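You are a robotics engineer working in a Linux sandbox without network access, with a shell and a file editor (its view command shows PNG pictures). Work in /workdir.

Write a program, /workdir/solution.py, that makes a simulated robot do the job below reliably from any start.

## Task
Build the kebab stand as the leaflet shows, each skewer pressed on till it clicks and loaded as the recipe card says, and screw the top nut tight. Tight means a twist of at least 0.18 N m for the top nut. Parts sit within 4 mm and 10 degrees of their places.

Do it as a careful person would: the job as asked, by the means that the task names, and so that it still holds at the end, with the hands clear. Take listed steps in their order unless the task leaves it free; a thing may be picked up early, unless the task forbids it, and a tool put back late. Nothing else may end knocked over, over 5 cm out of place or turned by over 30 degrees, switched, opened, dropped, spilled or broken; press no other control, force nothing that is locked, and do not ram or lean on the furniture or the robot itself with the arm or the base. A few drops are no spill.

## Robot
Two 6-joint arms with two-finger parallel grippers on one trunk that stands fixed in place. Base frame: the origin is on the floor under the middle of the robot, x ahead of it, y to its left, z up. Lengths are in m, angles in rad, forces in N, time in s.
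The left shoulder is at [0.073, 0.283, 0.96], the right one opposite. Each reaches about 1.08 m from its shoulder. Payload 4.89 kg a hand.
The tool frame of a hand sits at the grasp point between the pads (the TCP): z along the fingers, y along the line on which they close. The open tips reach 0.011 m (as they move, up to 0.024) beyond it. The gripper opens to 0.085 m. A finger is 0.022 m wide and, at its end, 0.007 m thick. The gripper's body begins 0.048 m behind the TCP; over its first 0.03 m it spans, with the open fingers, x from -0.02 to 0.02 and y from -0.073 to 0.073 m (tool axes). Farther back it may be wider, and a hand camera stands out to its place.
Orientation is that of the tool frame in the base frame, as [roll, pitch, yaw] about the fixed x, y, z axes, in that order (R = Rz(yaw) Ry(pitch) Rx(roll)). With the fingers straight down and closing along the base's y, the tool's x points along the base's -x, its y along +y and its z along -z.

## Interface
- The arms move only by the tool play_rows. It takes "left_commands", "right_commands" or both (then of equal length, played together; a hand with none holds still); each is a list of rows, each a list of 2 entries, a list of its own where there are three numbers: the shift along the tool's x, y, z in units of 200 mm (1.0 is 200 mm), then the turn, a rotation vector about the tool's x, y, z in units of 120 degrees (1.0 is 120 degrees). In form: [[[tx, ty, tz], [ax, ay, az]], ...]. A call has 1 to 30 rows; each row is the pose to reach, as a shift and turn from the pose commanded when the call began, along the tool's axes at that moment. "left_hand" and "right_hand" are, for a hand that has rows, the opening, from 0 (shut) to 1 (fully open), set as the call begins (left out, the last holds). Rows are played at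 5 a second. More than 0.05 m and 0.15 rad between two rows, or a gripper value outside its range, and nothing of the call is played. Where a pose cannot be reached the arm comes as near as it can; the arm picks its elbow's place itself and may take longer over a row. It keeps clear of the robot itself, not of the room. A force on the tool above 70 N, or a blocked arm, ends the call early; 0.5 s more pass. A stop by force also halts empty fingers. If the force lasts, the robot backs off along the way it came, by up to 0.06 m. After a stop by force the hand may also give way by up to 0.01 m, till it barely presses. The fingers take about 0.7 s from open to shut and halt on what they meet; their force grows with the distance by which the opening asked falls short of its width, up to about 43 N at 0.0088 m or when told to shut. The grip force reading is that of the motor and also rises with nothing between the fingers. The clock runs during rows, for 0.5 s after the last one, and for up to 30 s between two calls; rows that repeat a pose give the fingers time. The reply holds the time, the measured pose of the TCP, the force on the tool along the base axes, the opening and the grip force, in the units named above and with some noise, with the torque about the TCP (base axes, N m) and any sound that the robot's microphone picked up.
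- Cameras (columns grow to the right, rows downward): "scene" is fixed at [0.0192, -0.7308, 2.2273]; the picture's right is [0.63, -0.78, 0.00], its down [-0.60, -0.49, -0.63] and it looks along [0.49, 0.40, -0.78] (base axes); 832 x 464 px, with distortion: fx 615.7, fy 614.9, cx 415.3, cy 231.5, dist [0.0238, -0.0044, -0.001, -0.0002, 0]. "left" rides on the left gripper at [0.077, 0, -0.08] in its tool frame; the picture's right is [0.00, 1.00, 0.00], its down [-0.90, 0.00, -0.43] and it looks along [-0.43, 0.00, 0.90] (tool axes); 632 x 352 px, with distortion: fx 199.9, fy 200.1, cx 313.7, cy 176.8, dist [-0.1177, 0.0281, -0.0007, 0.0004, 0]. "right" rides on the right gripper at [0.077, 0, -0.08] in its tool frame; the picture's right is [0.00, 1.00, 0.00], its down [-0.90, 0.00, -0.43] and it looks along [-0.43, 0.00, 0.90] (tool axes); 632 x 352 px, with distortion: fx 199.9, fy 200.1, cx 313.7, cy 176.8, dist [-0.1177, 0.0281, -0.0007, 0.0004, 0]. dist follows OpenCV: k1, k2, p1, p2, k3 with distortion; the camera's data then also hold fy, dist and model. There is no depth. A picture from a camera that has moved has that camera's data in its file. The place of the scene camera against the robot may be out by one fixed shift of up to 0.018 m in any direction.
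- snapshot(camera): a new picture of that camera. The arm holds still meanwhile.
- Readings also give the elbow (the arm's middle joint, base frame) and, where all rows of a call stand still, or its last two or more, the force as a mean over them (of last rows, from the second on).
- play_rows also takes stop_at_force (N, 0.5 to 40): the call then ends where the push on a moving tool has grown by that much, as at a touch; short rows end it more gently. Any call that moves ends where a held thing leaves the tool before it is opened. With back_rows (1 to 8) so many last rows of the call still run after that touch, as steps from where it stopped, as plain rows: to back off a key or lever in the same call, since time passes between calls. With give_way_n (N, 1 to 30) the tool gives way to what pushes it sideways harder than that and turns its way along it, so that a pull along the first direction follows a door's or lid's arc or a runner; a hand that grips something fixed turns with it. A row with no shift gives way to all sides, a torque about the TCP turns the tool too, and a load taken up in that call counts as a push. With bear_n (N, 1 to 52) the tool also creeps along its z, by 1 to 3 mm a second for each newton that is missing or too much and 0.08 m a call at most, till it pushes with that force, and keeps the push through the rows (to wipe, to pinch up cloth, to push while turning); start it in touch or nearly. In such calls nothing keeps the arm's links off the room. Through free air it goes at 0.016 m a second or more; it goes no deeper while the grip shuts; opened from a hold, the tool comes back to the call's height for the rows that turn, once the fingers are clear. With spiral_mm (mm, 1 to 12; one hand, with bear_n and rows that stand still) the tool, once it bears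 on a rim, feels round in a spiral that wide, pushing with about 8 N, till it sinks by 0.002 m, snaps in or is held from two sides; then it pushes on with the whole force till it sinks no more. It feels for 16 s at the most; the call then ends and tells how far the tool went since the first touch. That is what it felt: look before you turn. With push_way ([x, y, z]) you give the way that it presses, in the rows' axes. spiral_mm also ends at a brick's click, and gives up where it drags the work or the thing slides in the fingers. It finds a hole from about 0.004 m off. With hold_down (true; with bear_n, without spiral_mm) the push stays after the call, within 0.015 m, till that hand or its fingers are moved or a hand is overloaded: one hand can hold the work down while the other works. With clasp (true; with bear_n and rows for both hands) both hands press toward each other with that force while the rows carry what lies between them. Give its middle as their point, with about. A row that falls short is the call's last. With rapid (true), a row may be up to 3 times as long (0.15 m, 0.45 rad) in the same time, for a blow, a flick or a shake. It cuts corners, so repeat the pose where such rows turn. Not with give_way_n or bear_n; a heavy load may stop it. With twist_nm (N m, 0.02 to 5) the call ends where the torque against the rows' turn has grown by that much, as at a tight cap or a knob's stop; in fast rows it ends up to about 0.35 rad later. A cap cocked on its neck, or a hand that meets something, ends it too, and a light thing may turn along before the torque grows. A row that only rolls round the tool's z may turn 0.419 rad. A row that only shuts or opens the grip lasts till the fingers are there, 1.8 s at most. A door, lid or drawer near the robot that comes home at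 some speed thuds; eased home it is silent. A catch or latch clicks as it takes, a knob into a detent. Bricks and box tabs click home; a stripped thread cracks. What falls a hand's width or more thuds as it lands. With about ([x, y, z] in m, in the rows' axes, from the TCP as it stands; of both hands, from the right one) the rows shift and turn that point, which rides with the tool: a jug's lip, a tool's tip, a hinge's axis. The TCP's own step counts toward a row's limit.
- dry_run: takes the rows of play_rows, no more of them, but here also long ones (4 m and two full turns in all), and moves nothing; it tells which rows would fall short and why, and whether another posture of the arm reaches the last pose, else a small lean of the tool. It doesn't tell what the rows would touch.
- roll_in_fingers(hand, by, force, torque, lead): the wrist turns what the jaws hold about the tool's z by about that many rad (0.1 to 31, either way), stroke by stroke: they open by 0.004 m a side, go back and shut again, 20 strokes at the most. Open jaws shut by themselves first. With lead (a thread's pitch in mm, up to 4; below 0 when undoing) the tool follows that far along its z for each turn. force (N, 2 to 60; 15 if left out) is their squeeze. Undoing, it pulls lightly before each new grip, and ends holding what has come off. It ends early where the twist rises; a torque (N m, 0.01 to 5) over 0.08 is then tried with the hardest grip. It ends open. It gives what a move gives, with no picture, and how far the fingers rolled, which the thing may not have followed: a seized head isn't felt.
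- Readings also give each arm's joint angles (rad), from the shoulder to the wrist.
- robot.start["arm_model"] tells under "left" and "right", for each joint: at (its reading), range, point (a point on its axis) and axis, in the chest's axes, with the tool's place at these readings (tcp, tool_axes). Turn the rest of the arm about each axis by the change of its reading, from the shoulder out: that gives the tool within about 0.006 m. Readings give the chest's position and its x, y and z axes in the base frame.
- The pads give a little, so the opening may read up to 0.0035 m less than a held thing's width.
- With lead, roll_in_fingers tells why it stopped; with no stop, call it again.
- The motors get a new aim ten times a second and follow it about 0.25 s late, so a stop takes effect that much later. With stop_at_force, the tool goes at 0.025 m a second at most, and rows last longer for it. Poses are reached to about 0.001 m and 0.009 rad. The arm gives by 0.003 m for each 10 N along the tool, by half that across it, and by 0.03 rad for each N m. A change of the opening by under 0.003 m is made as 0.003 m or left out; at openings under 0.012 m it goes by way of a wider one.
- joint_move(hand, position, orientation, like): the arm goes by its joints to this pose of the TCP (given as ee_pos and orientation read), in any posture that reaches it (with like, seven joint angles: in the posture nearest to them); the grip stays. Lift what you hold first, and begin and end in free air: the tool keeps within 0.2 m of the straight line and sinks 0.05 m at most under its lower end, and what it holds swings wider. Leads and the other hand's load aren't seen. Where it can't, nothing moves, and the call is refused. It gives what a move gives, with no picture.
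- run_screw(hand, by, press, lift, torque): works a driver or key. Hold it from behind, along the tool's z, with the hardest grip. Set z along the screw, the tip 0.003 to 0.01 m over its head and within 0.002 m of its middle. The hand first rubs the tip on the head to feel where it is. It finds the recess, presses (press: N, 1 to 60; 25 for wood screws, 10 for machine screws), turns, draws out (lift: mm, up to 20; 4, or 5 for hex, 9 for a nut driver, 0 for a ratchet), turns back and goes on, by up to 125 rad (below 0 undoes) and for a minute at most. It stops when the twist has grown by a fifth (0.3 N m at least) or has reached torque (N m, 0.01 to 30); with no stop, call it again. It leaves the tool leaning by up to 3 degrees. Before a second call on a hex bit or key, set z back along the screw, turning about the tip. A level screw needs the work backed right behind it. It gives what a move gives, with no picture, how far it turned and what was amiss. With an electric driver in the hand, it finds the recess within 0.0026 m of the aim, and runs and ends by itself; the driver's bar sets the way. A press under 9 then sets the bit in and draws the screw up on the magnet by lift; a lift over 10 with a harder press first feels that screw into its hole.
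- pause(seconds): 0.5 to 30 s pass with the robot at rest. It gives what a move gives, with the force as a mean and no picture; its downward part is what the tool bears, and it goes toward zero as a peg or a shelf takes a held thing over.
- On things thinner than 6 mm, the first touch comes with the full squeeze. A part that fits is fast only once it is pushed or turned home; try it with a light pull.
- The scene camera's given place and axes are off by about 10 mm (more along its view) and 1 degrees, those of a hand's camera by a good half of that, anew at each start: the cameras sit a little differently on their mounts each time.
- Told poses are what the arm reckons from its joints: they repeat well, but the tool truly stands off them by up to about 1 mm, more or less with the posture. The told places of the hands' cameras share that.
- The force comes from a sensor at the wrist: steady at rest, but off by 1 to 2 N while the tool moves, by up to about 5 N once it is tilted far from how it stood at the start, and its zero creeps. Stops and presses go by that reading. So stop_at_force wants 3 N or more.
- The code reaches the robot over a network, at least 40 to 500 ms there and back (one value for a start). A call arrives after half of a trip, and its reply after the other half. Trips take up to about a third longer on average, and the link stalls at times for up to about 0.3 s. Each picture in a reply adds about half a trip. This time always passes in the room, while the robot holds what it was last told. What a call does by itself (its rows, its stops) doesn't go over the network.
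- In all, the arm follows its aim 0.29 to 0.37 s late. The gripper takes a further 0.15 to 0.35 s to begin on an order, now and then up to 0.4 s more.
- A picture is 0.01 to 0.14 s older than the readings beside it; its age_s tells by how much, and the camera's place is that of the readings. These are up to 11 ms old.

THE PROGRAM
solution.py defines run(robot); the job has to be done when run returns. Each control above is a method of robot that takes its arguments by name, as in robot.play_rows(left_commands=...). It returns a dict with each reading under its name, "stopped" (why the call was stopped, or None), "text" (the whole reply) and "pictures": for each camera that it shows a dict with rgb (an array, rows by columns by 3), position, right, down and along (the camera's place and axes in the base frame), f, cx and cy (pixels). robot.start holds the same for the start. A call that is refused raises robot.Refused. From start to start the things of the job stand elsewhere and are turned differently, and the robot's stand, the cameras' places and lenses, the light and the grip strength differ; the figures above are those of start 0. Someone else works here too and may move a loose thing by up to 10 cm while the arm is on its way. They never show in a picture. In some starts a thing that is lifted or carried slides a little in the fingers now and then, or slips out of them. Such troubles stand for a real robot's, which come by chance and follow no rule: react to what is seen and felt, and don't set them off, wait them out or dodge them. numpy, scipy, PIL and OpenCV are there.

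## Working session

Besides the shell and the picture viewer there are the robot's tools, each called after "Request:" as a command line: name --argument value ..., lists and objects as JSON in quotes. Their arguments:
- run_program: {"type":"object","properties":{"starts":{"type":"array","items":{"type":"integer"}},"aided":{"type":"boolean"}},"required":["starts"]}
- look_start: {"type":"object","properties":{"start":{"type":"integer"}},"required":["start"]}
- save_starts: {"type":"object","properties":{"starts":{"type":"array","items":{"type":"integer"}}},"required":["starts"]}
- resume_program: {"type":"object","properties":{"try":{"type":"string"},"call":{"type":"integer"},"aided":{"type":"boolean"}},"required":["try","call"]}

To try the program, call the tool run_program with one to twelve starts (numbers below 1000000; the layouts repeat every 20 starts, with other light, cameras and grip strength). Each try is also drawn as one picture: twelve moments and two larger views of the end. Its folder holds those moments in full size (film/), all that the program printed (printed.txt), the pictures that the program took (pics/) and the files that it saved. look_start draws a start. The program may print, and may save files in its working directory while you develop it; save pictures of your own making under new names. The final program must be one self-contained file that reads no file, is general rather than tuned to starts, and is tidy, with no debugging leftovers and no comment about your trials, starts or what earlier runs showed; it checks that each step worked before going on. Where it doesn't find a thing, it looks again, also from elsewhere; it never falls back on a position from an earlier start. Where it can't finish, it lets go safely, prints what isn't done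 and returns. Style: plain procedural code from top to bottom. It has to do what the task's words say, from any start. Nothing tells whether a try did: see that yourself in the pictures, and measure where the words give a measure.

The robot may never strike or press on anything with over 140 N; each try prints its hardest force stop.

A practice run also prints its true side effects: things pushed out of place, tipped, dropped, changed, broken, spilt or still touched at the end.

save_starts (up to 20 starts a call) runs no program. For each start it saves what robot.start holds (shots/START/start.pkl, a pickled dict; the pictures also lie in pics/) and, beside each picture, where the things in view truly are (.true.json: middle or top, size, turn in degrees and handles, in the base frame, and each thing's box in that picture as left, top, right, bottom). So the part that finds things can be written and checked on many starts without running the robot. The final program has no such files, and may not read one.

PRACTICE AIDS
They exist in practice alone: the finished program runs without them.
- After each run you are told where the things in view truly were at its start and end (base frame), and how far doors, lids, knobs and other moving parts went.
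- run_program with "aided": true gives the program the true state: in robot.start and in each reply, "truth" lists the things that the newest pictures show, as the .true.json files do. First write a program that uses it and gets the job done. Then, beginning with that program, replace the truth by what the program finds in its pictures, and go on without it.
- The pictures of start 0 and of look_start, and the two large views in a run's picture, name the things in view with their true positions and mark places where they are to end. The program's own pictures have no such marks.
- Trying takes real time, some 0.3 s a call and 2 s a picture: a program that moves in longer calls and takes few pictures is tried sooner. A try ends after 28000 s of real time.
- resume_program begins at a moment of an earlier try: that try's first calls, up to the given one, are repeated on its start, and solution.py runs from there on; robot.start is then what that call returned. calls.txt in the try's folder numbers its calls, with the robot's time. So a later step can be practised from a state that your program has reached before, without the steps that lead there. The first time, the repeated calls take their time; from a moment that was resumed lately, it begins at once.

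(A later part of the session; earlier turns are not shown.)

```bash
cd /workdir; cat src/c_plan.py src/d_move.py
```

```text
# ---------------------------------------------------------------- room for the arm

GRIP = {  # height of the grip on the thing, its depth beyond the TCP, the thing's width there, opening to hold with
    "skewer": (0.112, 0.0, 0.005, 0.0), "holder": (0.015, 0.015, 0.024, 0.0),
    "cup": (0.010, 0.015, 0.054, 0.048), "nut": (0.017, 0.015, 0.033, 0.0),
    "corn": (0.010, 0.015, 0.048, 0.043), "onion": (0.011, 0.015, 0.045, 0.040),
    "courgette": (0.011, 0.015, 0.041, 0.036), "tomato": (0.011, 0.015, 0.040, 0.034),
}
PLAY = 0.014                                # how much wider than a thing the fingers open for it
HOVER = 0.055                               # how far over a grip the hand stops to look
PARKED = {hand: np.array([0.5, 0.5 * side, 1.05, 0.0, 0.0]) for hand, side in SIDE.items()}


def row_of_balls(start, end, radius):
    count = 2 + int(np.linalg.norm(np.subtract(end, start)) / max(radius, 0.005))
    return np.insert(np.linspace(start, end, count), 3, radius, 1)


def ring_of_balls(ring, height, radius):
    count = 2 + int(2 * np.pi * ring / max(1.3 * radius, 0.007))
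    return np.insert(ring * heading(np.arange(count) * 2 * np.pi / count) + height * UP, 3, radius, 1)


def balls_of(kind, pose):
    """Balls that make up a thing at this pose."""
    radius, height = SIZE[kind]
    if kind == "stand":
        parts = [ring_of_balls(0.089, 0.016, 0.005), row_of_balls((0.1, 0, 0.012), (0.14, 0, 0.012), 0.014),
                 row_of_balls((0, 0, 0), (0, 0, height - 0.003), 0.003), [(0, 0, COLLAR_TOP - TABLE - 0.004, 0.009)]]
    elif kind == "rack":
        parts = [row_of_balls((-0.068, y, 0.007), (0.068, y, 0.007), 0.009) for y in (-0.018, 0.018)]
    elif kind == "skewer":
        parts = [row_of_balls((0, 0, 0.02), (0, 0, height - 0.003), 0.003), [(0, 0, 0.011, radius)]]
    elif kind == "holder":
        parts = [row_of_balls((0, 0, 0.002), 0.057 * heading(step * 2 * np.pi / 3), 0.004) for step in range(3)]
        parts.append([(0, 0, 0.009, radius)])
    else:
        parts = [ring_of_balls(radius - 0.006, level, 0.006) for level in (0.006, height - 0.006)]
        parts.append([(0, 0, height / 2, height / 2)])
    balls = np.concatenate(parts)
    return np.column_stack([apply(pose, balls[:, :3]), balls[:, 3]])


def sign_balls():
    """Balls along the faces of the signs, which lean back and may overhang to the side."""
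    parts = []
    for height in np.arange(0.005, SIGN_HEIGHT, 0.02):
        foot = ndimage.minimum_filter1d(job.signs[:, 0], 1 + 2 * int(0.2 * height / CELL))
        face = np.broadcast_arrays(foot + SIGN_LEAN * height + 0.016, job.signs[:, 1], TABLE + height - 0.007, 0.016)
        parts.append(np.column_stack(face)[::9])
    return np.concatenate(parts)


def obstacles(without=None):
    things = [thing for thing in job.things if thing is not without and thing is not job.held]
    return np.concatenate([sign_balls()] + [balls_of(thing.kind, thing.pose) for thing in things])


def arm_layout(hand, poses):
    """For each hand pose, how much reach the arm has to spare, and points along its wrist and forearm."""
    tools = tool_frames(poses)
    along, shoulder = tools[:, :3, 2], job.shoulder[hand]
    wrist = tools[:, :3, 3] - 0.242 * along
    distance = np.linalg.norm((wrist - shoulder)[:, :2], axis=1)
    azimuth = np.arctan2(*(wrist - shoulder)[:, 1::-1].T) + SIDE[hand] * np.arcsin(np.minimum(0.134 / distance, 1))
    across = heading(azimuth + np.pi / 2)
    link = np.cross(along, across)
    link /= np.linalg.norm(link, axis=1, keepdims=True)
    knuckle = wrist - 0.1 * link
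    forearm_end = knuckle + SIDE[hand] * 0.134 * across
    span = np.linalg.norm(forearm_end - shoulder, axis=1, keepdims=True)
    back = (shoulder - forearm_end) / span
    bend = np.arccos(np.clip((span ** 2 + 0.392 ** 2 - 0.425 ** 2) / (2 * 0.392 * span), -1, 1))
    forearm = np.cos(bend) * back + np.sin(bend) * np.cross(across, back)
    roll = np.arctan2(np.sum(link * tools[:, :3, 1], 1), -np.sum(link * tools[:, :3, 0], 1))
    roll = poses[:, 3] - azimuth + wrap(-roll - poses[:, 3] + azimuth)
    spare = [0.808 - span[:, 0], span[:, 0] - 0.25, 0.1 * (2.95 - abs(roll)), SIDE[hand] * poses[:, 1] + 0.33]
    points = [wrist + 0.06 * along, wrist + 0.03 * along, (knuckle + forearm_end) / 2]
    points += [wrist - length * link for length in (0, 0.04, 0.08, 0.115)]
    points += [forearm_end + length * forearm for length in (0, 0.05, 0.1, 0.15, 0.2, 0.25)]
    return np.min(spare, 0), np.stack(points, 1)


def clearance(hand, poses, width, balls, load=NO_BALLS, overreach=0.0):
    """For each hand pose, the room round the hand, the arm and the load (in the tool's frame); -1 if out of reach."""
    spare, arm = arm_layout(hand, poses)
    reached, room = spare > -overreach, np.full(len(poses), -1.0)
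    if not reached.any():
        return room
    tools, arm = tool_frames(poses[reached]), arm[reached]
    low, high = gripper_boxes(width)
    corners = np.where(np.array(list(itertools.product((0, 1), repeat=3)))[:, None], low, high).reshape(-1, 3)
    corners = np.concatenate([corners, corners * [1, -1, 1], load[:, :3] - load[:, 3:] * [0, 0, 0.5]])
    outer = np.einsum("pij,cj->pci", tools[:, :3, :3], corners) + tools[:, None, :3, 3]
    floor = np.where(board_distance(outer) < 0.003, BOARD, TABLE)
    tall = balls[balls[:, 2] > arm[..., 2].min() - 0.12]
    to_arm = (cdist(arm.reshape(-1, 3), tall[:, :3]) - tall[:, 3]).reshape(len(arm), -1).min(1, initial=1)
    gaps = [4 * (outer[..., 2] - floor).min(1), (np.minimum(to_arm, arm[..., 2].min(1) - BOARD) - 0.048) / 2]
    near = balls[cdist(tools[:, :3, 3] - 0.05 * tools[:, :3, 2], balls[:, :3]).min(0) < 0.16]
    local = np.einsum("pbi,pij->pbj", near[:, :3] - tools[:, None, :3, 3], tools[:, :3, :3]).astype(np.float32)
    for ball in load:
        gaps.append((np.linalg.norm(local - ball[:3], axis=-1) - near[:, 3]).min(1, initial=1) - ball[3])
    local[..., 1] = abs(local[..., 1])
    for box in zip(low, high):
        gaps.append((np.linalg.norm(local - local.clip(*box), axis=-1) - near[:, 3]).min(1, initial=1))
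    room[reached] = np.min(gaps, 0)
    return room


def between(start, end, step=0.009):
    """Evenly spaced hand poses from one to the other."""
    return np.linspace(start, end, 2 + int(way_length(start, end) / step))


def way_length(start, end):
    change = np.subtract(end, start)
    return np.hypot(np.linalg.norm(change[..., :3], axis=-1), 0.15 * np.linalg.norm(change[..., 3:], axis=-1))


def plan_way(hand, start, goal, width, load):
    """The corners of a short way with room to spare from one hand pose to another."""
    balls, nodes = obstacles(), [start, goal]
    for end, other in ((start, goal), (goal, start)):
        inward = np.arctan2(*(job.shoulder[hand] - end[:3])[1::-1])
        shifts = [np.zeros(3)] + [back * heading(inward + turn) for back in (0.04, 0.1, 0.2) for turn in (-0.8, 0, 0.8)]
        for rise, shift, source in itertools.product((0.0, 0.03, 0.07, 0.12, 0.19), shifts, (end, other)):
            nodes.append([*(end[:3] + rise * UP + shift), *source[3:]])
    nodes = np.array(nodes)
    overreach = max(0.002 - arm_layout(hand, nodes[:1])[0][0], 0.004)
    room = clearance(hand, nodes, width, balls, load, overreach)

    def wanted(poses, margin):
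        near_ends = [room[end] - 0.002 + 5 * margin * way_length(poses, nodes[end]) for end in (0, 1)]
        return np.minimum(np.minimum(near_ends[0], np.maximum(near_ends[1], 0.0)), margin).clip(min(room[0] - 0.002, 0))

    def clear(poses, margin):
        return np.all(clearance(hand, poses, width, balls, load, overreach) >= wanted(poses, margin))

    def over_table(poses):
        return not len(load) or table_margin(poses).min() > min(0.05, table_margin(nodes[:2]).min() - 0.005)

    for margin in (0.025, 0.012, 0.004):
        open_nodes = set(np.flatnonzero((room > wanted(nodes, margin)) & (nodes[:, 2] < 1.15))) | {0, 1}
        queue = [(0.0, 0.0, [0])]
        for _ in range(20000):
            if not queue:
                break
            _, length, route = heapq.heappop(queue)
            if route[-1] not in open_nodes:
                continue
            poses = between(nodes[route[-2:][0]], nodes[route[-1]])
            if not over_table(poses) or not clear(poses, margin):
                continue
            if route[-1] == 1:
                return nodes[route[1:]]
            open_nodes.remove(route[-1])
            for index in open_nodes:
                total = length + way_length(nodes[route[-1]], nodes[index]) + 0.05
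                heapq.heappush(queue, (total + 2 * way_length(nodes[index], goal), total, route + [index]))
    raise Trouble(f"the {hand} hand has no clear way to where it has to go")


# ---------------------------------------------------------------- choosing how to take a thing

TILTS = np.radians([0, -5, 5, -10, -15, 10, -20, -25, 15, -32, -39, -46])
YAWS = np.radians(np.arange(-210, 211, 10))
STROKE = np.pi / 3                          # the nut is turned by whole flats


def grip_poses(kind, places, yaws, tilt):
    """Hand poses that hold a thing which stands at these places, as [place, yaw, 5]."""
    height, depth = GRIP[kind][:2]
    poses = np.zeros((len(places), len(yaws), 5))
    poses[..., 3], poses[..., 4] = yaws, tilt
    poses[..., :3] = np.array(places)[:, None] + (height + 0.008 * abs(np.sin(tilt)) * (depth > 0)) * UP
    poses[..., :3] -= depth * tool_frames(poses)[..., :3, 2]
    return poses


def way_down_costs(hand, kind, poses, balls):
    """The cost of coming down through grip poses as far as each of them; infinite where there is no room."""
    room = np.minimum(*[clearance(hand, poses.reshape(-1, 5), GRIP[kind][2] + play, balls) for play in (0, PLAY)])
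    room = np.minimum.accumulate(room.reshape(poses.shape[:2]))
    return np.where(room > 0.002, 2 * np.clip(1 - room / 0.014, 0, 1) ** 2 + 0.05 * abs(poses[..., 3]), np.inf)


def pick_options(hand, thing, tilt, balls):
    """The grips on a thing, one for each yaw, and their costs."""
    place, yaws = apply(thing.pose, [0, 0, SIZE[thing.kind][1] / 2]), YAWS
    leaning = lean_of(thing.pose) > 0.1
    place[2] = BOARD - 0.002 if leaning else thing.pose[2, 3]
    if thing.kind == "nut":
        yaws = wrap(yaw_of(thing.pose) + STROKE / 2, STROKE) + STROKE * np.arange(-3, 4)
    poses = grip_poses(thing.kind, place + np.outer([HOVER, HOVER / 2, 0], UP), yaws, tilt)
    costs = way_down_costs(hand, thing.kind, poses, balls)[-1]
    costs += 2 * leaning * np.sin(yaws - yaw_of(thing.pose)) ** 2
    costs += 0.5 * (thing.kind == "holder") * (1 - np.cos(3 * (yaws + np.pi - yaw_of(thing.pose))))
    return poses[-1], costs


def place_options(hand, kind, goal, yaws, tilt, balls):
    """For each yaw, the best height at which to let go of a thing at its goal, and the cost."""
    heights = np.linspace(goal.hover, goal.release[0], 2 + int((goal.hover - goal.release[0]) / 0.011))
    places = [(*goal.place, height) for height in heights]
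    costs = way_down_costs(hand, kind, grip_poses(kind, places, yaws, tilt), balls)
    costs += np.where(heights > goal.release[1] + 1e-6, np.inf, 20 * (heights - heights[-1]))[:, None]
    if kind == "nut":
        costs += way_down_costs(hand, kind, grip_poses(kind, places, yaws - STROKE, tilt), balls)
    if goal.on_stand:
        eyes = np.append(goal.place, TABLE) - 0.077 * heading(yaws)
        costs += 3 * np.linalg.norm(eyes - job.stand.pose[:3, 3], axis=1)
        costs += 0.25 * (1 + np.cos(yaws - yaw_of(job.stand.pose)))
    return heights[costs.argmin(0)], costs.min(0)


def plan_carry(thing, goal, hands=SIDE):
    """The cheapest way to take a thing and bring it to a goal with one hand, or None."""
    balls, best = obstacles(thing), SimpleNamespace(cost=np.inf)
    for tilt, hand in itertools.product(TILTS, hands):
        cost = max(4 * tilt, -2 * tilt) + 0.1 * (hand != job.hand) - 0.5 * SIDE[hand] * (thing.pose[1, 3] + goal.place[1])
        if cost > best.cost:
            continue
        grips, pick_costs = pick_options(hand, thing, tilt, balls)
        if np.isinf(pick_costs).all():
            continue
        yaws = YAWS
        if thing.kind == "holder" and goal.on_stand:
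            yaws = YAWS + wrap(goal.yaw - yaw_of(thing.pose), YAWS[1] - YAWS[0])
        releases, place_costs = place_options(hand, thing.kind, goal, yaws, tilt, balls)
        turns = yaws - grips[:, 3, None]
        costs = cost + pick_costs[:, None] + place_costs + 0.1 * abs(turns)
        if thing.kind == "holder" and goal.on_stand:
            costs[abs(wrap(turns - goal.yaw + yaw_of(thing.pose), 2 * np.pi / 3)) > 0.01] = np.inf
        pick, place = np.unravel_index(costs.argmin(), costs.shape)
        if costs.min() < best.cost:
            best = SimpleNamespace(cost=costs.min(), hand=hand, grip=grips[pick], yaw=yaws[place], tilt=tilt,
                                   release=releases[place], goal=goal)
    return best if best.cost < np.inf else None


def stack(peg):
    """What is on a peg, or with None on the post, from the bottom up."""
    things = [thing for thing in job.things if thing.placed and thing.peg == peg and thing is not job.stand]
    return sorted(things, key=lambda thing: thing.pose[2, 3])


def stand_goal(kind, peg=None):
    """Where a thing goes on the stand, and its heights: over its rod, at the rod's end, when let go, and seated."""
    place, yaw = job.stand.pose[:2, 3], yaw_of(job.stand.pose) + PEG_ANGLES[0]
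    if peg is not None:
        place = apply(job.stand.pose, PEG_RADIUS * heading(PEG_ANGLES[peg]))[:2]
    if kind == "skewer":
        entry, seat = PEG_TOP, PEG_SEAT
    elif kind in FOODS:
        entry = PEG_SEAT + SIZE["skewer"][1]
        seat = PEG_SEAT + FOOT_HEIGHT + sum(SIZE[thing.kind][1] for thing in stack(peg)[1:])
    else:
        entry = POST_TOP
        seat = COLLAR_TOP + sum(SIZE[part][1] for part in POST_PARTS[:POST_PARTS.index(kind)])
    release = np.maximum(seat + 0.008, (0.81, entry - 0.035)) if kind in FOODS else (seat, seat)
    return SimpleNamespace(place=place, yaw=yaw, hover=entry + (0.05 if kind == "skewer" else 0.015), entry=entry,
                           release=release, seat=seat, on_stand=True, peg=peg)


def free_spots(thing):
    """Goals on the flat table or board with room all round them, those near the stand and the robot first."""
    spots = ground_grid(0.02, 0.76).reshape(-1, 3)
    balls, radius = obstacles(thing), 0.06 if thing.kind == "holder" else SIZE[thing.kind][0]
    room = (cdist(spots, balls[:, :3]) - balls[:, 3]).min(1) - radius
    edge = board_distance(spots)
    free = (room > 0.02) & (table_margin(spots) > radius + 0.025) & (sign_margin(spots) > 0.08)
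    free &= (edge > radius + 0.01) | (edge < -radius - 0.005)
    free &= np.linalg.norm(spots[:, :2] - job.stand.pose[:2, 3], axis=1) > 0.12
    cost = np.linalg.norm(spots - [0.7, 0.05, 0.76], axis=1) + 0.5 * np.linalg.norm(spots - thing.pose[:3, 3], axis=1)
    goals = []
    for index in np.argsort(cost - 4 * np.minimum(room, 0.05)):
        if free[index] and all(np.linalg.norm(spots[index, :2] - goal.place) > 0.05 for goal in goals):
            level = BOARD if edge[index] < 0 else TABLE
            goals.append(SimpleNamespace(place=spots[index, :2], hover=level + 0.04, release=(level, level),
                                         seat=level, on_stand=False))
    return goals


def plan_step(pieces, goal):
    """Which of these things to take and how: straight to the goal, or to a spot from where that is easier."""
    options = [(plan_carry(thing, goal), thing) for thing in pieces if lean_of(thing.pose) < 0.1]
    options = [(plan.cost, plan, thing) for plan, thing in options if plan]
    if not any(cost < 2.4 for cost, _, _ in options) and pieces[0].kind != "skewer":
        for thing in pieces:
            pose = thing.pose
            for spot in free_spots(thing)[:10]:
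                plan = plan_carry(thing, spot)
                thing.pose = frame([*spot.place, spot.seat], yaw_of(pose))
                onward = plan and plan_carry(thing, goal)
                thing.pose = pose
                if onward:
                    options.append((plan.cost + onward.cost + 0.5, plan, thing))
                    break
    if not options:
        raise Trouble(f"no hand can bring the {pieces[0].kind} to its place")
    return min(options, key=lambda option: option[0])[1:]


# ---------------------------------------------------------------- moving

def note(reply):
    """Keep the newest readings."""
    for hand, side in SIDE.items():
        tool = frame(reply[f"{hand}_ee_pos"])
        tool[:3, :3] = Rotation.from_euler("xyz", reply[f"{hand}_orientation"]).as_matrix()
        joints = reply[f"{hand}_joint angles"]
        rolled = side * (joints[6] - joints[0])
        yaw = rolled + wrap(np.arctan2(-tool[0, 1], tool[1, 1]) - rolled)
        job.tool[hand], job.width[hand] = tool, reply[f"{hand}_gripper_width"]
        job.pose[hand] = np.array([*tool[:3, 3], yaw, np.arctan2(-tool[2, 0], -tool[2, 2])])
    job.reply, job.clicked = reply, job.clicked or "snap" in str(reply.get("heard"))


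def send(hand, tools, **options):
    """Send the tool through these frames. Tells why the call ended early, if it did."""
    steps = np.linalg.inv(job.tool[hand]) @ tools
    turns = Rotation.from_matrix(steps[:, :3, :3]).as_rotvec() / np.radians(120)
    rows = np.stack([steps[:, :3, 3] / 0.2, turns], 1).round(6).tolist()
    try:
        note(job.robot.play_rows(**{f"{hand}_commands": rows}, **options))
    except job.robot.Refused as refusal:
        raise Trouble(f"the robot refused a move: {refusal}")
    return job.reply["stopped"]


def wait(hand, rows=3):
    send(hand, np.array([job.tool[hand]] * rows))


def grips(hand, kind):
    """Whether the fingers feel a thing of this kind between them."""
    width, force = GRIP[kind][2], job.reply[f"{hand}_gripper_force"]
    return max(width - 0.006, 0.002) < job.width[hand] < width + 0.004 and force > 1.5


def play(hand, tools, **options):
    """Send the tool through these frames. Tells whether a touch or a twist has ended the call early."""
    stopped = send(hand, tools, **options)
    if stopped and "left the tool" in stopped:
        wait(hand, 6)
        stopped = None
        if job.held and grips(hand, job.held.kind):
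            raise Trouble(f"the {job.held.kind} has shifted in the {hand} hand")
    if job.held and not grips(hand, job.held.kind):
        kind, job.held = job.held.kind, None
        raise Trouble(f"the {kind} slipped out of the {hand} hand")
    if stopped and not options.keys() & {"stop_at_force", "twist_nm", "bear_n"}:
        raise Trouble(f"the {hand} arm was stopped: {stopped}")
    return bool(stopped)


def eased(count):
    """The shares of a way that rows have covered if they start and end softly, and one row at rest."""
    share = np.append(np.arange(1, count + 1) / count, 1.0)
    return share ** 2 * (3 - 2 * share)


def move(hand, goal):
    """Go straight to a hand pose."""
    change = goal - job.pose[hand]
    count = 2 + int(max(np.linalg.norm(change[:3]) / 0.03, np.linalg.norm(change[3:]) / 0.09))
    legs = 1 + count // 27
    for end in np.linspace(job.pose[hand], goal, legs + 1)[1:]:
        start = job.pose[hand]
        play(hand, tool_frames(start + np.outer(eased(1 + count // legs), end - start)))
    if way_length(job.pose[hand], goal) > 0.012:
        raise Trouble(f"the {hand} hand did not get where it was sent")


def shift(hand, offset):
    """Move the hand by this much without turning it. An arm that was pressing on something needs a second go."""
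    goal = job.tool[hand][:3, 3] + offset
    for _ in range(3):
        shares = eased(1 + int(np.linalg.norm(offset) / 0.015))
        play(hand, np.array([frame(share * offset) for share in shares]) @ job.tool[hand])
        offset = goal - job.tool[hand][:3, 3]
        if np.linalg.norm(offset) < 0.003:
            return
    raise Trouble(f"the {hand} hand did not get where it was sent")


def rise_to(hand, height):
    """Go straight up to this height, or as far as the arm reaches."""
    rises = np.arange(0, height - job.pose[hand][2] + 0.002, 0.002)
    spare = arm_layout(hand, job.pose[hand] + np.outer(rises, [0, 0, 1, 0, 0]))[0]
    if np.any(spare > -0.006):
        shift(hand, rises[spare > -0.006][-1] * UP)


def lower(hand, depth, step, force=4):
    """Lower the hand by this much, in rows of this length. Tells whether it touched something on the way."""
    depths = np.linspace(0, depth, min(2 + int(abs(depth) / step), 30))[1:]
    return play(hand, np.array([frame(-down * UP) for down in depths]) @ job.tool[hand], stop_at_force=force)


def set_opening(hand, width):
    play(hand, job.tool[hand][None], **{f"{hand}_hand": min(width / 0.085, 1.0)})


def downward(hand):
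    """The way straight down, in the tool's axes."""
    return (-job.tool[hand][2, :3]).tolist()


def travel(hand, goal):
    """Take a clear way to a hand pose; the other hand goes out of the way first."""
    if hand != job.hand:
        travel(job.hand, PARKED[job.hand])
        job.hand = hand
    load = balls_of(job.held.kind, job.grasp) if job.held else NO_BALLS
    for corner in plan_way(hand, job.pose[hand], goal, job.width[hand], load):
        move(hand, corner)


def look(hand):
    return make_view(hand, job.robot.snapshot(camera=hand)["pictures"][hand], job.tool[hand], job.width[hand])
```

```bash
cd /workdir; cat src/e_survey.py; sed -n 1,260p src/f_steps.py
```

```text
# ---------------------------------------------------------------- looking over the table

SURVEY = {
    "right": [(0.68, -0.52, 1.03, 0, 0), (0.80, -0.50, 1.02, 1.5, 0), (0.78, -0.32, 1.0, 0, 0),
              (0.82, -0.22, 1.01, -1.5, 0), (0.72, 0.02, 0.98, -1.9, -0.1), (0.72, 0.02, 1.0, -0.9, 0),
              (0.70, -0.12, 1.03, 0, 0.1), (0.72, 0.05, 0.98, 0, 0.35), (0.72, 0.05, 0.98, 1.2, 0),
              (0.74, 0.05, 0.98, 2.2, -0.1), (0.78, 0.05, 0.98, 3.0, -0.5)],
    "left": [(0.68, 0.42, 1.03, 0, 0), (0.74, 0.28, 1.0, 0.9, 0), (0.76, 0.25, 0.98, 1.9, -0.1),
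             (0.76, 0.05, 1.0, 0, 0), (0.76, 0.22, 0.98, -1.2, 0), (0.78, 0.22, 0.98, -2.2, -0.1),
             (0.84, 0.22, 0.98, -3.0, -0.5)],
}
OTHER_PLACES = [(0, 0, 0, 0, 0), (-0.04, 0.05, 0.01, 0.2, -0.1), (-0.02, -0.05, 0.02, -0.2, 0.1)]
CARD_VIEWS = [(0.78, 0.15, 1.02, 0, 0.75), (0.72, 0.25, 1.04, 0, 0.7), (0.72, 0.02, 1.04, 0, 0.7)]
TURNS = {"stand": np.radians([-4, -2, 0, 2, 4]), "board": np.radians([-3, -1.5, 0, 1.5, 3]),
         "holder": np.radians([-4, 0, 4]), "nut": np.radians(np.arange(-30, 30, 6))}


def new_thing(kind, pose):
    return SimpleNamespace(kind=kind, pose=pose, placed=False, peg=None, plan=None)


def loose(kind):
    return [thing for thing in job.things if thing.kind == kind and not thing.placed]


def steep_views(views, place):
    offsets = [camera(view)[0] - place for view in views]
    steepness = np.array([offset[2] / np.linalg.norm(offset) for offset in offsets])
    return [view for view, steep in zip(views, steepness) if steep > min(0.78, steepness.max() - 0.1)]


def move_stand(pose):
    """Note where the stand is now, with all that is on it."""
    change = pose @ np.linalg.inv(job.stand.pose)
    for thing in job.things:
        if thing.placed:
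            thing.pose = change @ thing.pose
    job.stand.pose = pose


def survey():
    """Look over the whole table with both hands, each time from other places, and note where everything is."""
    views = []
    for hand in sorted(SIDE, key=lambda hand: hand != job.hand):
        set_opening(hand, 0.085)
        poses = np.add(SURVEY[hand], OTHER_PLACES[job.surveys % len(OTHER_PLACES)])
        for pose in poses[clearance(hand, poses, 0.085, obstacles()) > 0.01]:
            travel(hand, pose)
            views.append(look(hand))
    job.surveys += 1
    for hand in SIDE.keys() - job.calibrated:
        calibrate(hand, [view for view in views if view.hand == hand])
        job.calibrated.add(hand)
    take_stock(views)
    return views


def take_stock(views):
    high, low = colour_maps(views, 0.76), colour_maps(views, 0.743)
    _, place, yaw = candidates("board", low, 1)[0]
    job.board = measure("board", frame([*place, TABLE], yaw), views, 0.012, TURNS["board"])[0]
    find_table(low)
    allowed = on_table(high["grid"])

    _, place, yaw = candidates("stand", high, 1, allowed)[0]
    pose, share = measure("stand", frame([*place, TABLE], yaw), steep_views(views, [*place, TABLE]), 0.01, TURNS["stand"])
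    if share < 0.4:
        raise Trouble("the stand is not to be seen")
    move_stand(pose)
    job.things = [job.stand] + [thing for thing in job.things if thing.placed and thing is not job.stand]
    allowed &= np.linalg.norm(high["grid"][..., :2] - pose[:2, 3], axis=-1) > SIZE["stand"][0] + 0.01

    _, place, yaw = candidates("rack", high, 1, allowed)[0]
    rack = new_thing("rack", frame([*place, TABLE], yaw))
    guesses = [("skewer", rack.pose @ frame([slot, 0, RACK_FLOOR - TABLE])) for slot in (-0.05, 0, 0.05)]
    for kind in POST_PARTS:
        if len(stack(None)) <= POST_PARTS.index(kind):
            for _, place, yaw in candidates(kind, low if kind == "holder" else high, 3, allowed):
                guesses.append((kind, frame([*place, BOARD if board_distance(place) < 0 else TABLE], yaw)))
    for kind, pose in guesses:
        pose, share = measure(kind, pose, steep_views(views, pose[:3, 3]), 0.008, TURNS.get(kind, (0.0,)))
        if share > 0.5 and (kind == "skewer" or not loose(kind)):
            job.things.append(new_thing(kind, pose))
    for kind in FOODS:
        job.things += [new_thing(kind, food_pose(kind, place, views))
                       for score, place, _ in candidates(kind, high, 4, allowed) if score > 0.4]
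    job.things.append(rack)
    find_table(low, job.things)


def learn_recipe():
    job.card_looks += 1
    travel("left", np.array(CARD_VIEWS[(job.card_looks - 1) % len(CARD_VIEWS)], float))
    job.recipe = read_recipe(look("left"))


# ---------------------------------------------------------------- taking and putting down

def held_pose(hand):
    return job.tool[hand] @ job.grasp


def carrying_pose(place, height, yaw, tilt):
    """The hand pose that brings the underside of the held thing to this place and height."""
    pose = np.array([0, 0, 0, yaw, tilt], float)
    pose[:3] = np.append(place, height) - (tool_frames(pose) @ job.grasp)[:3, 3]
    return pose


def bring_to(hand, place, height):
    """Shift the hand till the underside of the held thing is at this place and height."""
    for _ in range(3):
        miss = np.append(place, height) - held_pose(hand)[:3, 3]
        if np.linalg.norm(miss * [1, 1, 0.3]) < 0.0004:
            break
        shift(hand, miss)


def note_slide(hand, depth):
    """Note that the held thing hangs this much lower in the fingers."""
    job.grasp = np.linalg.inv(job.tool[hand]) @ frame(-depth * UP) @ held_pose(hand)


def close_on(hand, kind):
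    set_opening(hand, GRIP[kind][3])
    wait(hand)
    if not grips(hand, kind):
        raise Trouble(f"the fingers have not got the {kind}")


def grip(thing, hand, planned, hover=HOVER):
    """Look at a thing from close over it, and shut the fingers on it."""
    kind, turns = thing.kind, TURNS.get(thing.kind, (0.0,))
    travel(hand, planned + [0, 0, hover, 0, 0])
    set_opening(hand, GRIP[kind][2] + PLAY)
    pose, share = measure(kind, thing.pose, [look(hand)], 0.008, turns, obstacles(thing))
    if share < 0.4:
        thing.placed = False
        raise Trouble(f"the {kind} is no longer where it was")
    aim = planned + [*(pose - thing.pose)[:3, 3], wrap(yaw_of(pose) - yaw_of(thing.pose)), 0]
    move(hand, aim + [0, 0, hover - 0.005, 0, 0])
    if lower(hand, job.pose[hand][2] - aim[2], 0.004):
        raise Trouble(f"the fingers met something on their way to the {kind}")
    if np.linalg.norm(aim[:3] - job.pose[hand][:3]) > 0.0008:
        shift(hand, aim[:3] - job.pose[hand][:3])
    close_on(hand, kind)
    thing.pose = measure(kind, pose, [look(hand)], 0.004, turns, obstacles(thing))[0]
    job.grasp = np.linalg.inv(job.tool[hand]) @ thing.pose


def take(thing, plan):
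    """Grip a thing and lift it."""
    hand = plan.hand
    grip(thing, hand, plan.grip)
    job.held, thing.plan = thing, plan
    job.way_back = SimpleNamespace(hand=hand, yaw=job.pose[hand][3], tilt=plan.tilt,
                                   goal=SimpleNamespace(place=thing.pose[:2, 3], seat=thing.pose[2, 3]))
    shift(hand, (0.04 if thing.kind == "skewer" else HOVER) * UP)
    if thing.kind == "skewer":
        slides = np.outer(np.arange(-0.003, 0.043, 0.001), -UP)
        seen = search_pose(outline("skewer"), held_pose(hand), [look(hand)], obstacles(), slides)
        slide = held_pose(hand)[2, 3] - seen[2, 3]
        if slide > 0.009:
            lower(hand, 0.046 - slide, 0.0015, force=3)
            let_go(hand, thing.pose)
            raise Trouble("the skewer has slid down in the fingers")


def let_go(hand, pose):
    """Open the fingers a little, and note where the held thing comes to rest."""
    thing, job.held = job.held, None
    thing.pose = pose
    set_opening(hand, GRIP[thing.kind][2] + PLAY)


def put_down(plan):
    """Set the held thing on a free spot."""
    hand, goal = plan.hand, plan.goal
    travel(hand, carrying_pose(goal.place, goal.seat + 0.04, plan.yaw, plan.tilt))
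    bring_to(hand, goal.place, goal.seat + 0.04)
    if not lower(hand, 0.026, 0.004):
        lower(hand, 0.022, 0.0015, force=3)
    pose = held_pose(hand)
    let_go(hand, frame([*apply(pose, [0, 0, SIZE[job.held.kind][1] / 2])[:2], goal.seat], yaw_of(pose)))
    rise_to(hand, job.pose[hand][2] + HOVER)


def fetch(kind, peg=None):
    """Take a thing of this kind in a grip in which it can go on the stand, if need be by way of a free spot."""
    for _ in range(4):
        if not loose(kind):
            raise Trouble(f"no {kind} is to be seen")
        plan, thing = plan_step(loose(kind), stand_goal(kind, peg))
        take(thing, plan)
        if plan.goal.on_stand:
            return thing
        put_down(plan)
    raise Trouble(f"no grip brings the {kind} to the stand")


def clear_behind_stand():
    """Bring out the pieces that the loaded skewers would keep the hands from."""
    pegs = [stand_goal("skewer", peg).place for peg in range(3)]
    loaded = np.concatenate([row_of_balls((*place, TABLE), (*place, COLLAR_TOP), 0.024) for place in pegs])
    for thing in [thing for kind in FOODS for thing in loose(kind)]:
        balls = np.concatenate([obstacles(thing), loaded])
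        if any(np.sum(pick_options(hand, thing, tilt, balls)[1] < 1.5) > 1 for tilt in TILTS for hand in SIDE):
            continue
        plan = next(filter(None, (plan_carry(thing, spot) for spot in free_spots(thing)[:10])), None)
        if plan:
            take(thing, plan)
            put_down(plan)


# ---------------------------------------------------------------- putting things on the stand

FEELERS = np.concatenate([[(0, 0, 0), (0.005, 0, 0), (0, 0, 0)],        # the second one surely meets the rim
                          0.0015 * heading(np.radians([0, 180, 90, 270])),
                          0.0026 * heading(np.radians([45, 225, 135, 315]))])[:, :2]


def check_stand(view):
    """Measure the stand anew in this view; its turn only if the view shows its handle."""
    blockers = [balls_of(thing.kind, held_pose(view.hand) if thing is job.held else thing.pose)
                for thing in job.things if thing is not job.stand]
    blockers = np.concatenate(blockers)
    handle_shown = len(visible_edges(outline("stand")[-32:], job.stand.pose, view, blockers)[0]) > 20
    turns = TURNS["stand"] if handle_shown else (0.0,)
    pose, share = measure("stand", job.stand.pose, [view], 0.006, turns, blockers)
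    if share < 0.4 or not handle_shown and np.linalg.norm((pose - job.stand.pose)[:2, 3]) > 0.003:
        raise Trouble("the stand is no longer where it was")
    move_stand(pose)


def bring_over_rod(thing):
    """Carry the held thing to its rod or peg, and tell its goal as measured from there."""
    plan, hand = thing.plan, thing.plan.hand
    travel(hand, carrying_pose(plan.goal.place, plan.goal.hover, plan.yaw, plan.tilt))
    check_stand(look(hand))
    goal = stand_goal(thing.kind, plan.goal.peg)
    if thing.kind == "holder":
        turn = wrap(goal.yaw - yaw_of(held_pose(hand)), 2 * np.pi / 3)
        move(hand, carrying_pose(goal.place, goal.hover, job.pose[hand][3] + turn, plan.tilt))
    return goal


def feel_for_hole(thing, goal):
    """Lower the held thing on to its rod or peg, feeling round for the hole. Tells whether it came to rest."""
    hand, rim, height = thing.plan.hand, goal.entry, goal.hover
    for offset in FEELERS:
        bring_to(hand, goal.place + offset, height)
        touched = lower(hand, height - rim + 0.014, 0.0015)
        height = held_pose(hand)[2, 3]
        if height < rim - (0.003 if thing.kind == "nut" else 0.006):
            note_slide(hand, rim - goal.entry)
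            return touched
        rim, height = max(rim, height), height + 0.014
        shift(hand, 0.014 * UP)
    raise Trouble(f"the {thing.kind} does not go on")


def thread(thing):
    """Bring the held thing on to its rod or peg, and note it as placed. Tells whether it will go no lower."""
    goal, job.clicked = bring_over_rod(thing), False
    try:
        touched = feel_for_hole(thing, goal)
    except Trouble:
        if job.held:
            raise
        touched = True          # it fell right over its rod; whether it has found its place is checked afterwards
    job.held, thing.placed, thing.peg = None, True, goal.peg
    thing.pose = frame([*goal.place, goal.seat], yaw_of(held_pose(thing.plan.hand)))
    return touched


def leave_on_stand(thing):
    """Open the fingers, and rise over the thing and its rod."""
    set_opening(thing.plan.hand, GRIP[thing.kind][2] + PLAY)
    rise_to(thing.plan.hand, max(thing.plan.goal.entry, thing.pose[2, 3] + SIZE[thing.kind][1]) + 0.036)


def fit_skewer(peg):
    if not stack(peg):
        skewer = fetch("skewer", peg)
        thread(skewer)
        leave_on_stand(skewer)
    press_home(stack(peg)[0])


def press_home(skewer):
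    """Press on the skewer's point with the end of a finger till it clicks."""
    hand, pose = skewer.plan.hand, np.array([0, 0, 0, skewer.plan.yaw, skewer.plan.tilt])
    point, finger_end = apply(skewer.pose, [0, 0, SIZE["skewer"][1] + 0.008]), [0, 0.0035, finger_reach(0.0)]
    pose[:3] = point - apply(tool_frames(pose), finger_end)
    set_opening(hand, 0.0)
    travel(hand, pose)
    shift(hand, point - apply(job.tool[hand], finger_end))
    if not lower(hand, 0.016, 0.0015):
        skewer.placed = False
        raise Trouble("the skewer does not stand on its peg")
    for force in (15, 25, 35, 45, 52):
        if not job.clicked:
            play(hand, np.array([job.tool[hand]] * 6), bear_n=force, push_way=downward(hand))
    rise_to(hand, job.pose[hand][2] + 0.02)
    if not job.clicked:
        raise Trouble("the skewer has not clicked")
    set_opening(hand, 0.04)


def fit_food(kind, peg, layer):
    if len(stack(peg)) <= layer:
        piece = fetch(kind, peg)
        if not thread(piece):
            lower(piece.plan.hand, held_pose(piece.plan.hand)[2, 3] - piece.plan.release, 0.005)
        leave_on_stand(piece)
        make_sure_of(piece)


def fit_on_post(kind):
    """Slide the holder or the cup down the post till it is felt to sit."""
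    if len(stack(None)) <= POST_PARTS.index(kind):
        part = fetch(kind)
        hand, seat = part.plan.hand, part.plan.goal.seat
        felt = thread(part) or lower(hand, held_pose(hand)[2, 3] - seat - 0.01, 0.003) or lower(hand, 0.016, 0.0015)
        felt = felt and grips(hand, kind)
        if felt and held_pose(hand)[2, 3] > seat + 0.012:
            job.held, part.placed = part, False
            raise Trouble(f"the {kind} does not go all the way down")
        leave_on_stand(part)
        if not felt:
            make_sure_of(part)


def make_sure_of(thing):
    """See that a thing has come to rest in its place on the stand, if need be from all round."""
    if not shows(look(thing.plan.hand), thing.kind, thing.pose, obstacles(thing)):
        thing.placed = False
        views = steep_views(survey(), thing.pose[:3, 3])
        if not any(shows(view, thing.kind, thing.pose, obstacles()) for view in views):
            raise Trouble(f"the {thing.kind} is not in its place")
        thing.placed = True
        job.things.append(thing)


def turned_poses(pose, axis, angles):
    """A hand pose turned about the upright line through this point."""
    poses = np.tile(pose, (len(angles), 1))
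    poses[:, :3] = axis + Rotation.from_rotvec(np.outer(angles, UP)).apply(pose[:3] - axis)
    poses[:, 3] += angles
    return poses


def turn_about_nut(hand, angle, row, pitch=0.0, **options):
    """Turn the hand about the nut's axis, in rows of about this angle. Tells whether a twist has stopped it."""
```

```bash
cd /workdir; sed -n 261,700p src/f_steps.py; cat dev/tail.py
```

```text
    angles = np.linspace(0, angle, min(2 + int(abs(angle) / row), 30))[1:]
    helix = np.array([frame(share * pitch / (2 * np.pi) * UP, share) for share in np.append(angles, angle)])
    return play(hand, held_pose(hand) @ helix @ np.linalg.inv(job.grasp), **options)


def screw_tight(nut):
    """Run the gripped nut down its thread stroke by stroke, then press down on it and pull it tight."""
    hand, width, step = nut.plan.hand, GRIP["nut"][2], STROKE / 4
    home = job.pose[hand][3]
    poses = turned_poses(job.pose[hand], held_pose(hand)[:3, 3], step * np.arange(-9, 10))
    free = clearance(hand, poses, width + PLAY, obstacles(nut)) > 0.002
    first = home - step * max(np.argmin(np.append(free[8::-1], False)), 4)
    last = min(home + step * np.argmin(np.append(free[10:], False)), first + 10 * step)
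    snug, turned = False, 0.0
    while turned < 20 * np.pi:
        start, pressing = job.pose[hand][3], snug
        if pressing:
            press = dict(bear_n=12, push_way=downward(hand))
            play(hand, np.array([job.tool[hand]] * 6), **press)
            if turn_about_nut(hand, max(first - start, -0.45), 0.016, twist_nm=0.28, **press):
                return
        snug = not pressing and turn_about_nut(hand, first - start, 0.1, THREAD_PITCH, twist_nm=0.1)
        stroke = job.pose[hand][3] - start
        turned -= stroke
        nut.pose = nut.pose @ frame(stroke * THREAD_PITCH / (2 * np.pi) * UP, stroke)
        set_opening(hand, width + PLAY)
        turn_about_nut(hand, STROKE * ((last - job.pose[hand][3] + 0.1) // STROKE), 0.12)
        if pressing:
            bring_to(hand, nut.pose[:2, 3], nut.pose[2, 3])
        close_on(hand, "nut")
    raise Trouble("the nut turns without getting tight")


def fit_nut():
    nut = stack(None)[-1]
    if nut.kind == "nut":
        yaw = nut.plan.yaw + wrap(yaw_of(nut.pose) + STROKE / 2 - nut.plan.yaw, STROKE)
        grip(nut, nut.plan.hand, grip_poses("nut", [nut.pose[:3, 3]], [yaw], nut.plan.tilt)[0, 0], hover=0.03)
    else:
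        nut = fetch("nut")
        thread(nut)
        nut.pose = held_pose(nut.plan.hand)
        close_on(nut.plan.hand, "nut")
    screw_tight(nut)
    leave_on_stand(nut)


# ---------------------------------------------------------------- the job

def back_off():
    """Lift the hand clear; what it still holds goes back to where it came from."""
    hand = job.hand
    if job.held:
        if np.linalg.norm((held_pose(hand) - job.stand.pose)[:2, 3]) < SIZE["stand"][0]:
            rise_to(hand, job.pose[hand][2] + stand_goal(job.held.kind).hover - held_pose(hand)[2, 3])
        put_down(job.way_back)
    elif job.pose[hand][2] < 0.96:
        set_opening(hand, min(job.width[hand] + PLAY, 0.085))
        rise_to(hand, 0.96)


def persist(step, *arguments):
    """Do a step; after a trouble, back off, look over the table again and try once more."""
    for attempt in range(ATTEMPTS):
        try:
            if attempt:
                back_off()
                if step is not survey:
                    survey()
            return step(*arguments)
        except Trouble as trouble:
            print(f"Trouble: {trouble}.")
            last_trouble = trouble
    raise last_trouble


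def prepare(robot):
    chest = np.array(robot.start["chest position"])
    job.robot, job.hand, job.held, job.clicked = robot, "left", None, False
    job.shoulder = {hand: chest + robot.start["arm_model"][hand]["point"][0] for hand in SIDE}
    job.tool, job.pose, job.width = {}, {}, {}
    job.mount, job.casts = {hand: np.zeros(6) for hand in SIDE}, {hand: [] for hand in SIDE}
    job.calibrated, job.surveys, job.card_looks = set(), 0, 0
    job.board, job.signs = frame([0, 0, TABLE]), ground_grid(CELL, TABLE)[-1]
    job.stand, job.things = new_thing("stand", frame([0, 0, TABLE])), []
    job.stand.placed = True
    note(robot.start)


def withdraw():
    """Let go of whatever is still held, and take the hand out of the way."""
    for _ in range(3):
        try:
            back_off()
            return travel(job.hand, PARKED[job.hand])
        except Trouble as trouble:
            print(f"Trouble: {trouble}.")


def run(robot):
    prepare(robot)
    try:
        persist(travel, "right", PARKED["right"])
        persist(survey)
        persist(learn_recipe)
        persist(clear_behind_stand)
        for peg in range(3):
            persist(fit_skewer, peg)
        for layer, peg in itertools.product((1, 2, 3, 4), range(3)):
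            persist(fit_food, job.recipe[peg][layer - 1], peg, layer)
        persist(fit_on_post, "holder")
        persist(fit_on_post, "cup")
        persist(fit_nut)
    except Trouble as trouble:
        count = sum(thing.placed and thing is not job.stand for thing in job.things)
        print(f"Not done: {trouble}. {count} of the 18 things are on the stand, and the nut is not tight.")
    withdraw()


# ======================================================================= DEV ONLY
import pickle as _pk, time as _tm, functools as _ft
np.set_printoptions(suppress=True, precision=4, linewidth=220)
_D = SimpleNamespace(n=0, truth={}, views=0, t0=_tm.time(), last=None, ctx='', lastview=None)
_KIND = {'kebab': 'stand', 'butter': 'cup', 'three-armed': 'holder', 'upright': 'skewer'}
def _kind(t):
    n = t['name'].split()[0]; return _KIND.get(n, n)
class _Proxy:
    def __init__(s, robot): s.robot = robot; s.start = robot.start; s.Refused = robot.Refused
    def __getattr__(s, name):
        def call(**kw):
            import sys; who = sys._getframe(2).f_code.co_name
            _D.n += 1
            r = getattr(s.robot, name)(**kw)
            if name == 'snapshot': _D.last = r
            else:
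                h = 'left' if 'left_commands' in kw else 'right'
                ex = {k: (np.round(v, 3) if k != 'push_way' else '') for k, v in kw.items() if not k.endswith('commands')}
                if ex or r['stopped'] or r.get('heard') or who == 'wait' or getattr(_D, 'all', 0):
                    print('  #%d t%.0f %s' % (_D.n, r['clock'], h[0]), ' '.join('%s=%s' % (k.split('_')[-1 if k.endswith('hand') else 0], v) for k, v in ex.items()), np.array(r[h + '_ee_pos']), 'F', r[h + '_wrist_force'], 'Tz', r[h + '_ft_torque'][2], 'w', r[h + '_gripper_width'], r[h + '_gripper_force'],
                          ('STOP ' + r['stopped'].split(':', 1)[-1][:38]) if r['stopped'] else '', r.get('heard') or '')
            return r
        return call
def _true_base(t):
    k = _kind(t); c = np.array(t['centre']); a = np.radians(t['yaw'])
    if k == 'stand': c -= 0.0295 * heading(a)
    if k == 'holder': c -= 0.013 * heading(a + np.pi / 2); a += np.pi / 2
    return c, a
def _err(kind, pose):
    tr = [t for t in (_D.last or {}).get('truth', []) if _kind(t) == kind]
    if not tr: return 'no truth'
    mid = apply(pose, [0, 0, SIZE[kind][1] / 2]); t = min(tr, key=lambda t: np.linalg.norm(_true_base(t)[0] - mid)); c, a = _true_base(t)
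    return 'err %s%s tilt %s' % (((mid - c) * 1000).round(1), ' yaw %.1f' % np.degrees(wrap(yaw_of(pose) - a, 2 * np.pi / 3)) if kind in ('stand', 'holder') else '', t['tilt'])
def _state():
    return {k: v for k, v in vars(job).items() if k not in ('robot', 'reply')}
_look = look
def look(hand):
    import sys
    pic = job.robot.snapshot(camera=hand)["pictures"][hand]
    view = make_view(hand, pic, job.tool[hand], job.width[hand]); _D.views += 1
    ctx = sys._getframe(1).f_code.co_name
    _pk.dump(dict(n=_D.n, ctx=ctx, hand=hand, pic=dict(pic), tool=job.tool[hand], width=job.width[hand], truth=_D.last.get('truth'), job=_state()), open('v%04d.pk' % _D.n, 'wb'))
    if job.held: print('  #%d held %s in %s:' % (_D.n, job.held.kind, ctx), _err(job.held.kind, held_pose(hand)))
    for t in _D.last.get('truth') or []:
        k = _kind(t); on = np.linalg.norm(_true_base(t)[0][:2] - job.stand.pose[:2, 3]) < 0.1
        if ctx == 'survey' and job.surveys and k != 'stand' and (t['tilt'] > 24 or on and t['foot_top_z'][0] < (0.745 if k == 'skewer' else 0.76) or not on and t['foot_top_z'][0] > 0.752):
            key = (k, tuple(np.round(t['centre'], 2)))
            if key not in _D.truth: _D.truth[key] = 1; print('ODD #%d' % _D.n, k, t['centre'], 'tilt', t['tilt'], 'yaw', t['yaw'], t['foot_top_z'], 'pan' * int(on))
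    return view
_measure = measure
def measure(kind, pose, views, *a, **k):
    p, q = _measure(kind, pose, views, *a, **k)
    if len(views) == 1 and _D.ctx != 'take_stock': print('  #%d measure %s q%.2f moved %s %.1f' % (_D.n, kind, q, ((p - pose)[:3, 3] * 1000).round(1), np.degrees(wrap(yaw_of(p) - yaw_of(pose)))), _err(kind, p))
    return p, q
def _wrap(name, show=lambda *a: ''):
    f = globals()[name]
    def g(*a, **k):
        if name.startswith(('fit_', 'clear_')): _pk.dump(_state(), open('s%04d.pk' % _D.n, 'wb'))
        print('#%d real %.0f %s' % (_D.n, _tm.time() - _D.t0, name.upper()), show(*a)); _D.ctx = name
        r = f(*a, **k); _D.ctx = ''
        if name == 'take_stock': print('   mount', job.mount, '\n   ', ' '.join('%s%s%s' % (t.kind[:3], t.pose[:2, 3].round(3), '/' * int(lean_of(t.pose) > 0.1)) for t in job.things if not t.placed or t is job.stand))
        return r
    globals()[name] = g
for _n in ('survey', 'take_stock', 'clear_behind_stand', 'screw_tight', 'back_off'): _wrap(_n)
for _n in ('fit_food', 'fit_on_post', 'fit_skewer', 'fit_nut'): _wrap(_n, lambda *a: a)
_wrap('take', lambda t, p: '%s %s %s tilt %.0f yaw %.0f -> %.0f %s rel %.3f cost %.1f' % (t.kind, t.pose[:3, 3].round(3), p.hand, np.degrees(p.tilt), np.degrees(p.grip[3]), np.degrees(p.yaw), 'stand' if p.goal.on_stand else p.goal.place, p.release, p.cost))
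_run = run
_out = open('log.txt', 'w'); _print = print
def print(*a):
    _print(*(a + ('#%d' % _D.n,) * str(a[0]).startswith('Trouble')), file=_out, flush=True)
    if str(a[0]).startswith(('END', 'CRASH', 'Not done')): _print('#%d' % _D.n, *[str(x)[:110] for x in a])
def run(robot):
    import traceback
    try: _run(_Proxy(robot))
    except Exception as e: print('CRASH', repr(e)); print(' ' + traceback.format_exc())
    try: verdict = _verdict(robot)
    except Exception as e: verdict = repr(e)
    print('END real %.0f' % (_tm.time() - _D.t0), verdict)
def _verdict(robot):
    tr = robot.snapshot(camera='scene').get('truth')
    if not tr: return ''
    for t in (_D.last or {}).get('truth', []):
        if not any(u['name'] == t['name'] and np.linalg.norm(np.subtract(u['centre'], t['centre'])) < 0.01 for u in tr): tr.append(t)
    c, a = _true_base([t for t in tr if _kind(t) == 'stand'][0]); want = [('holder', [*c[:2], 0.869]), ('cup', [*c[:2], 0.889])]
    for peg, col in enumerate(job.recipe):
        z = 0.768
        for k in col: want.append((k, [*(c + 0.052 * heading(a + PEG_ANGLES[peg]))[:2], z + SIZE[k][1] / 2])); z += SIZE[k][1]
    bad = []
    for k, p in want:
        d = min([np.linalg.norm(_true_base(t)[0] - p) for t in tr if _kind(t) == k and t['tilt'] < 8] + [1])
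        if d > 0.0035: bad.append('%s%.3f' % (k[:3], p[2]))
    return 'ALL IN PLACE' if not bad else 'MISSING ' + ' '.join(bad)
def _restore(robot, path):
    d = _pk.load(open(path, 'rb')); vars(job).update(d.get('job', d)); job.robot = robot; job.clicked = False; note(robot.start)
```

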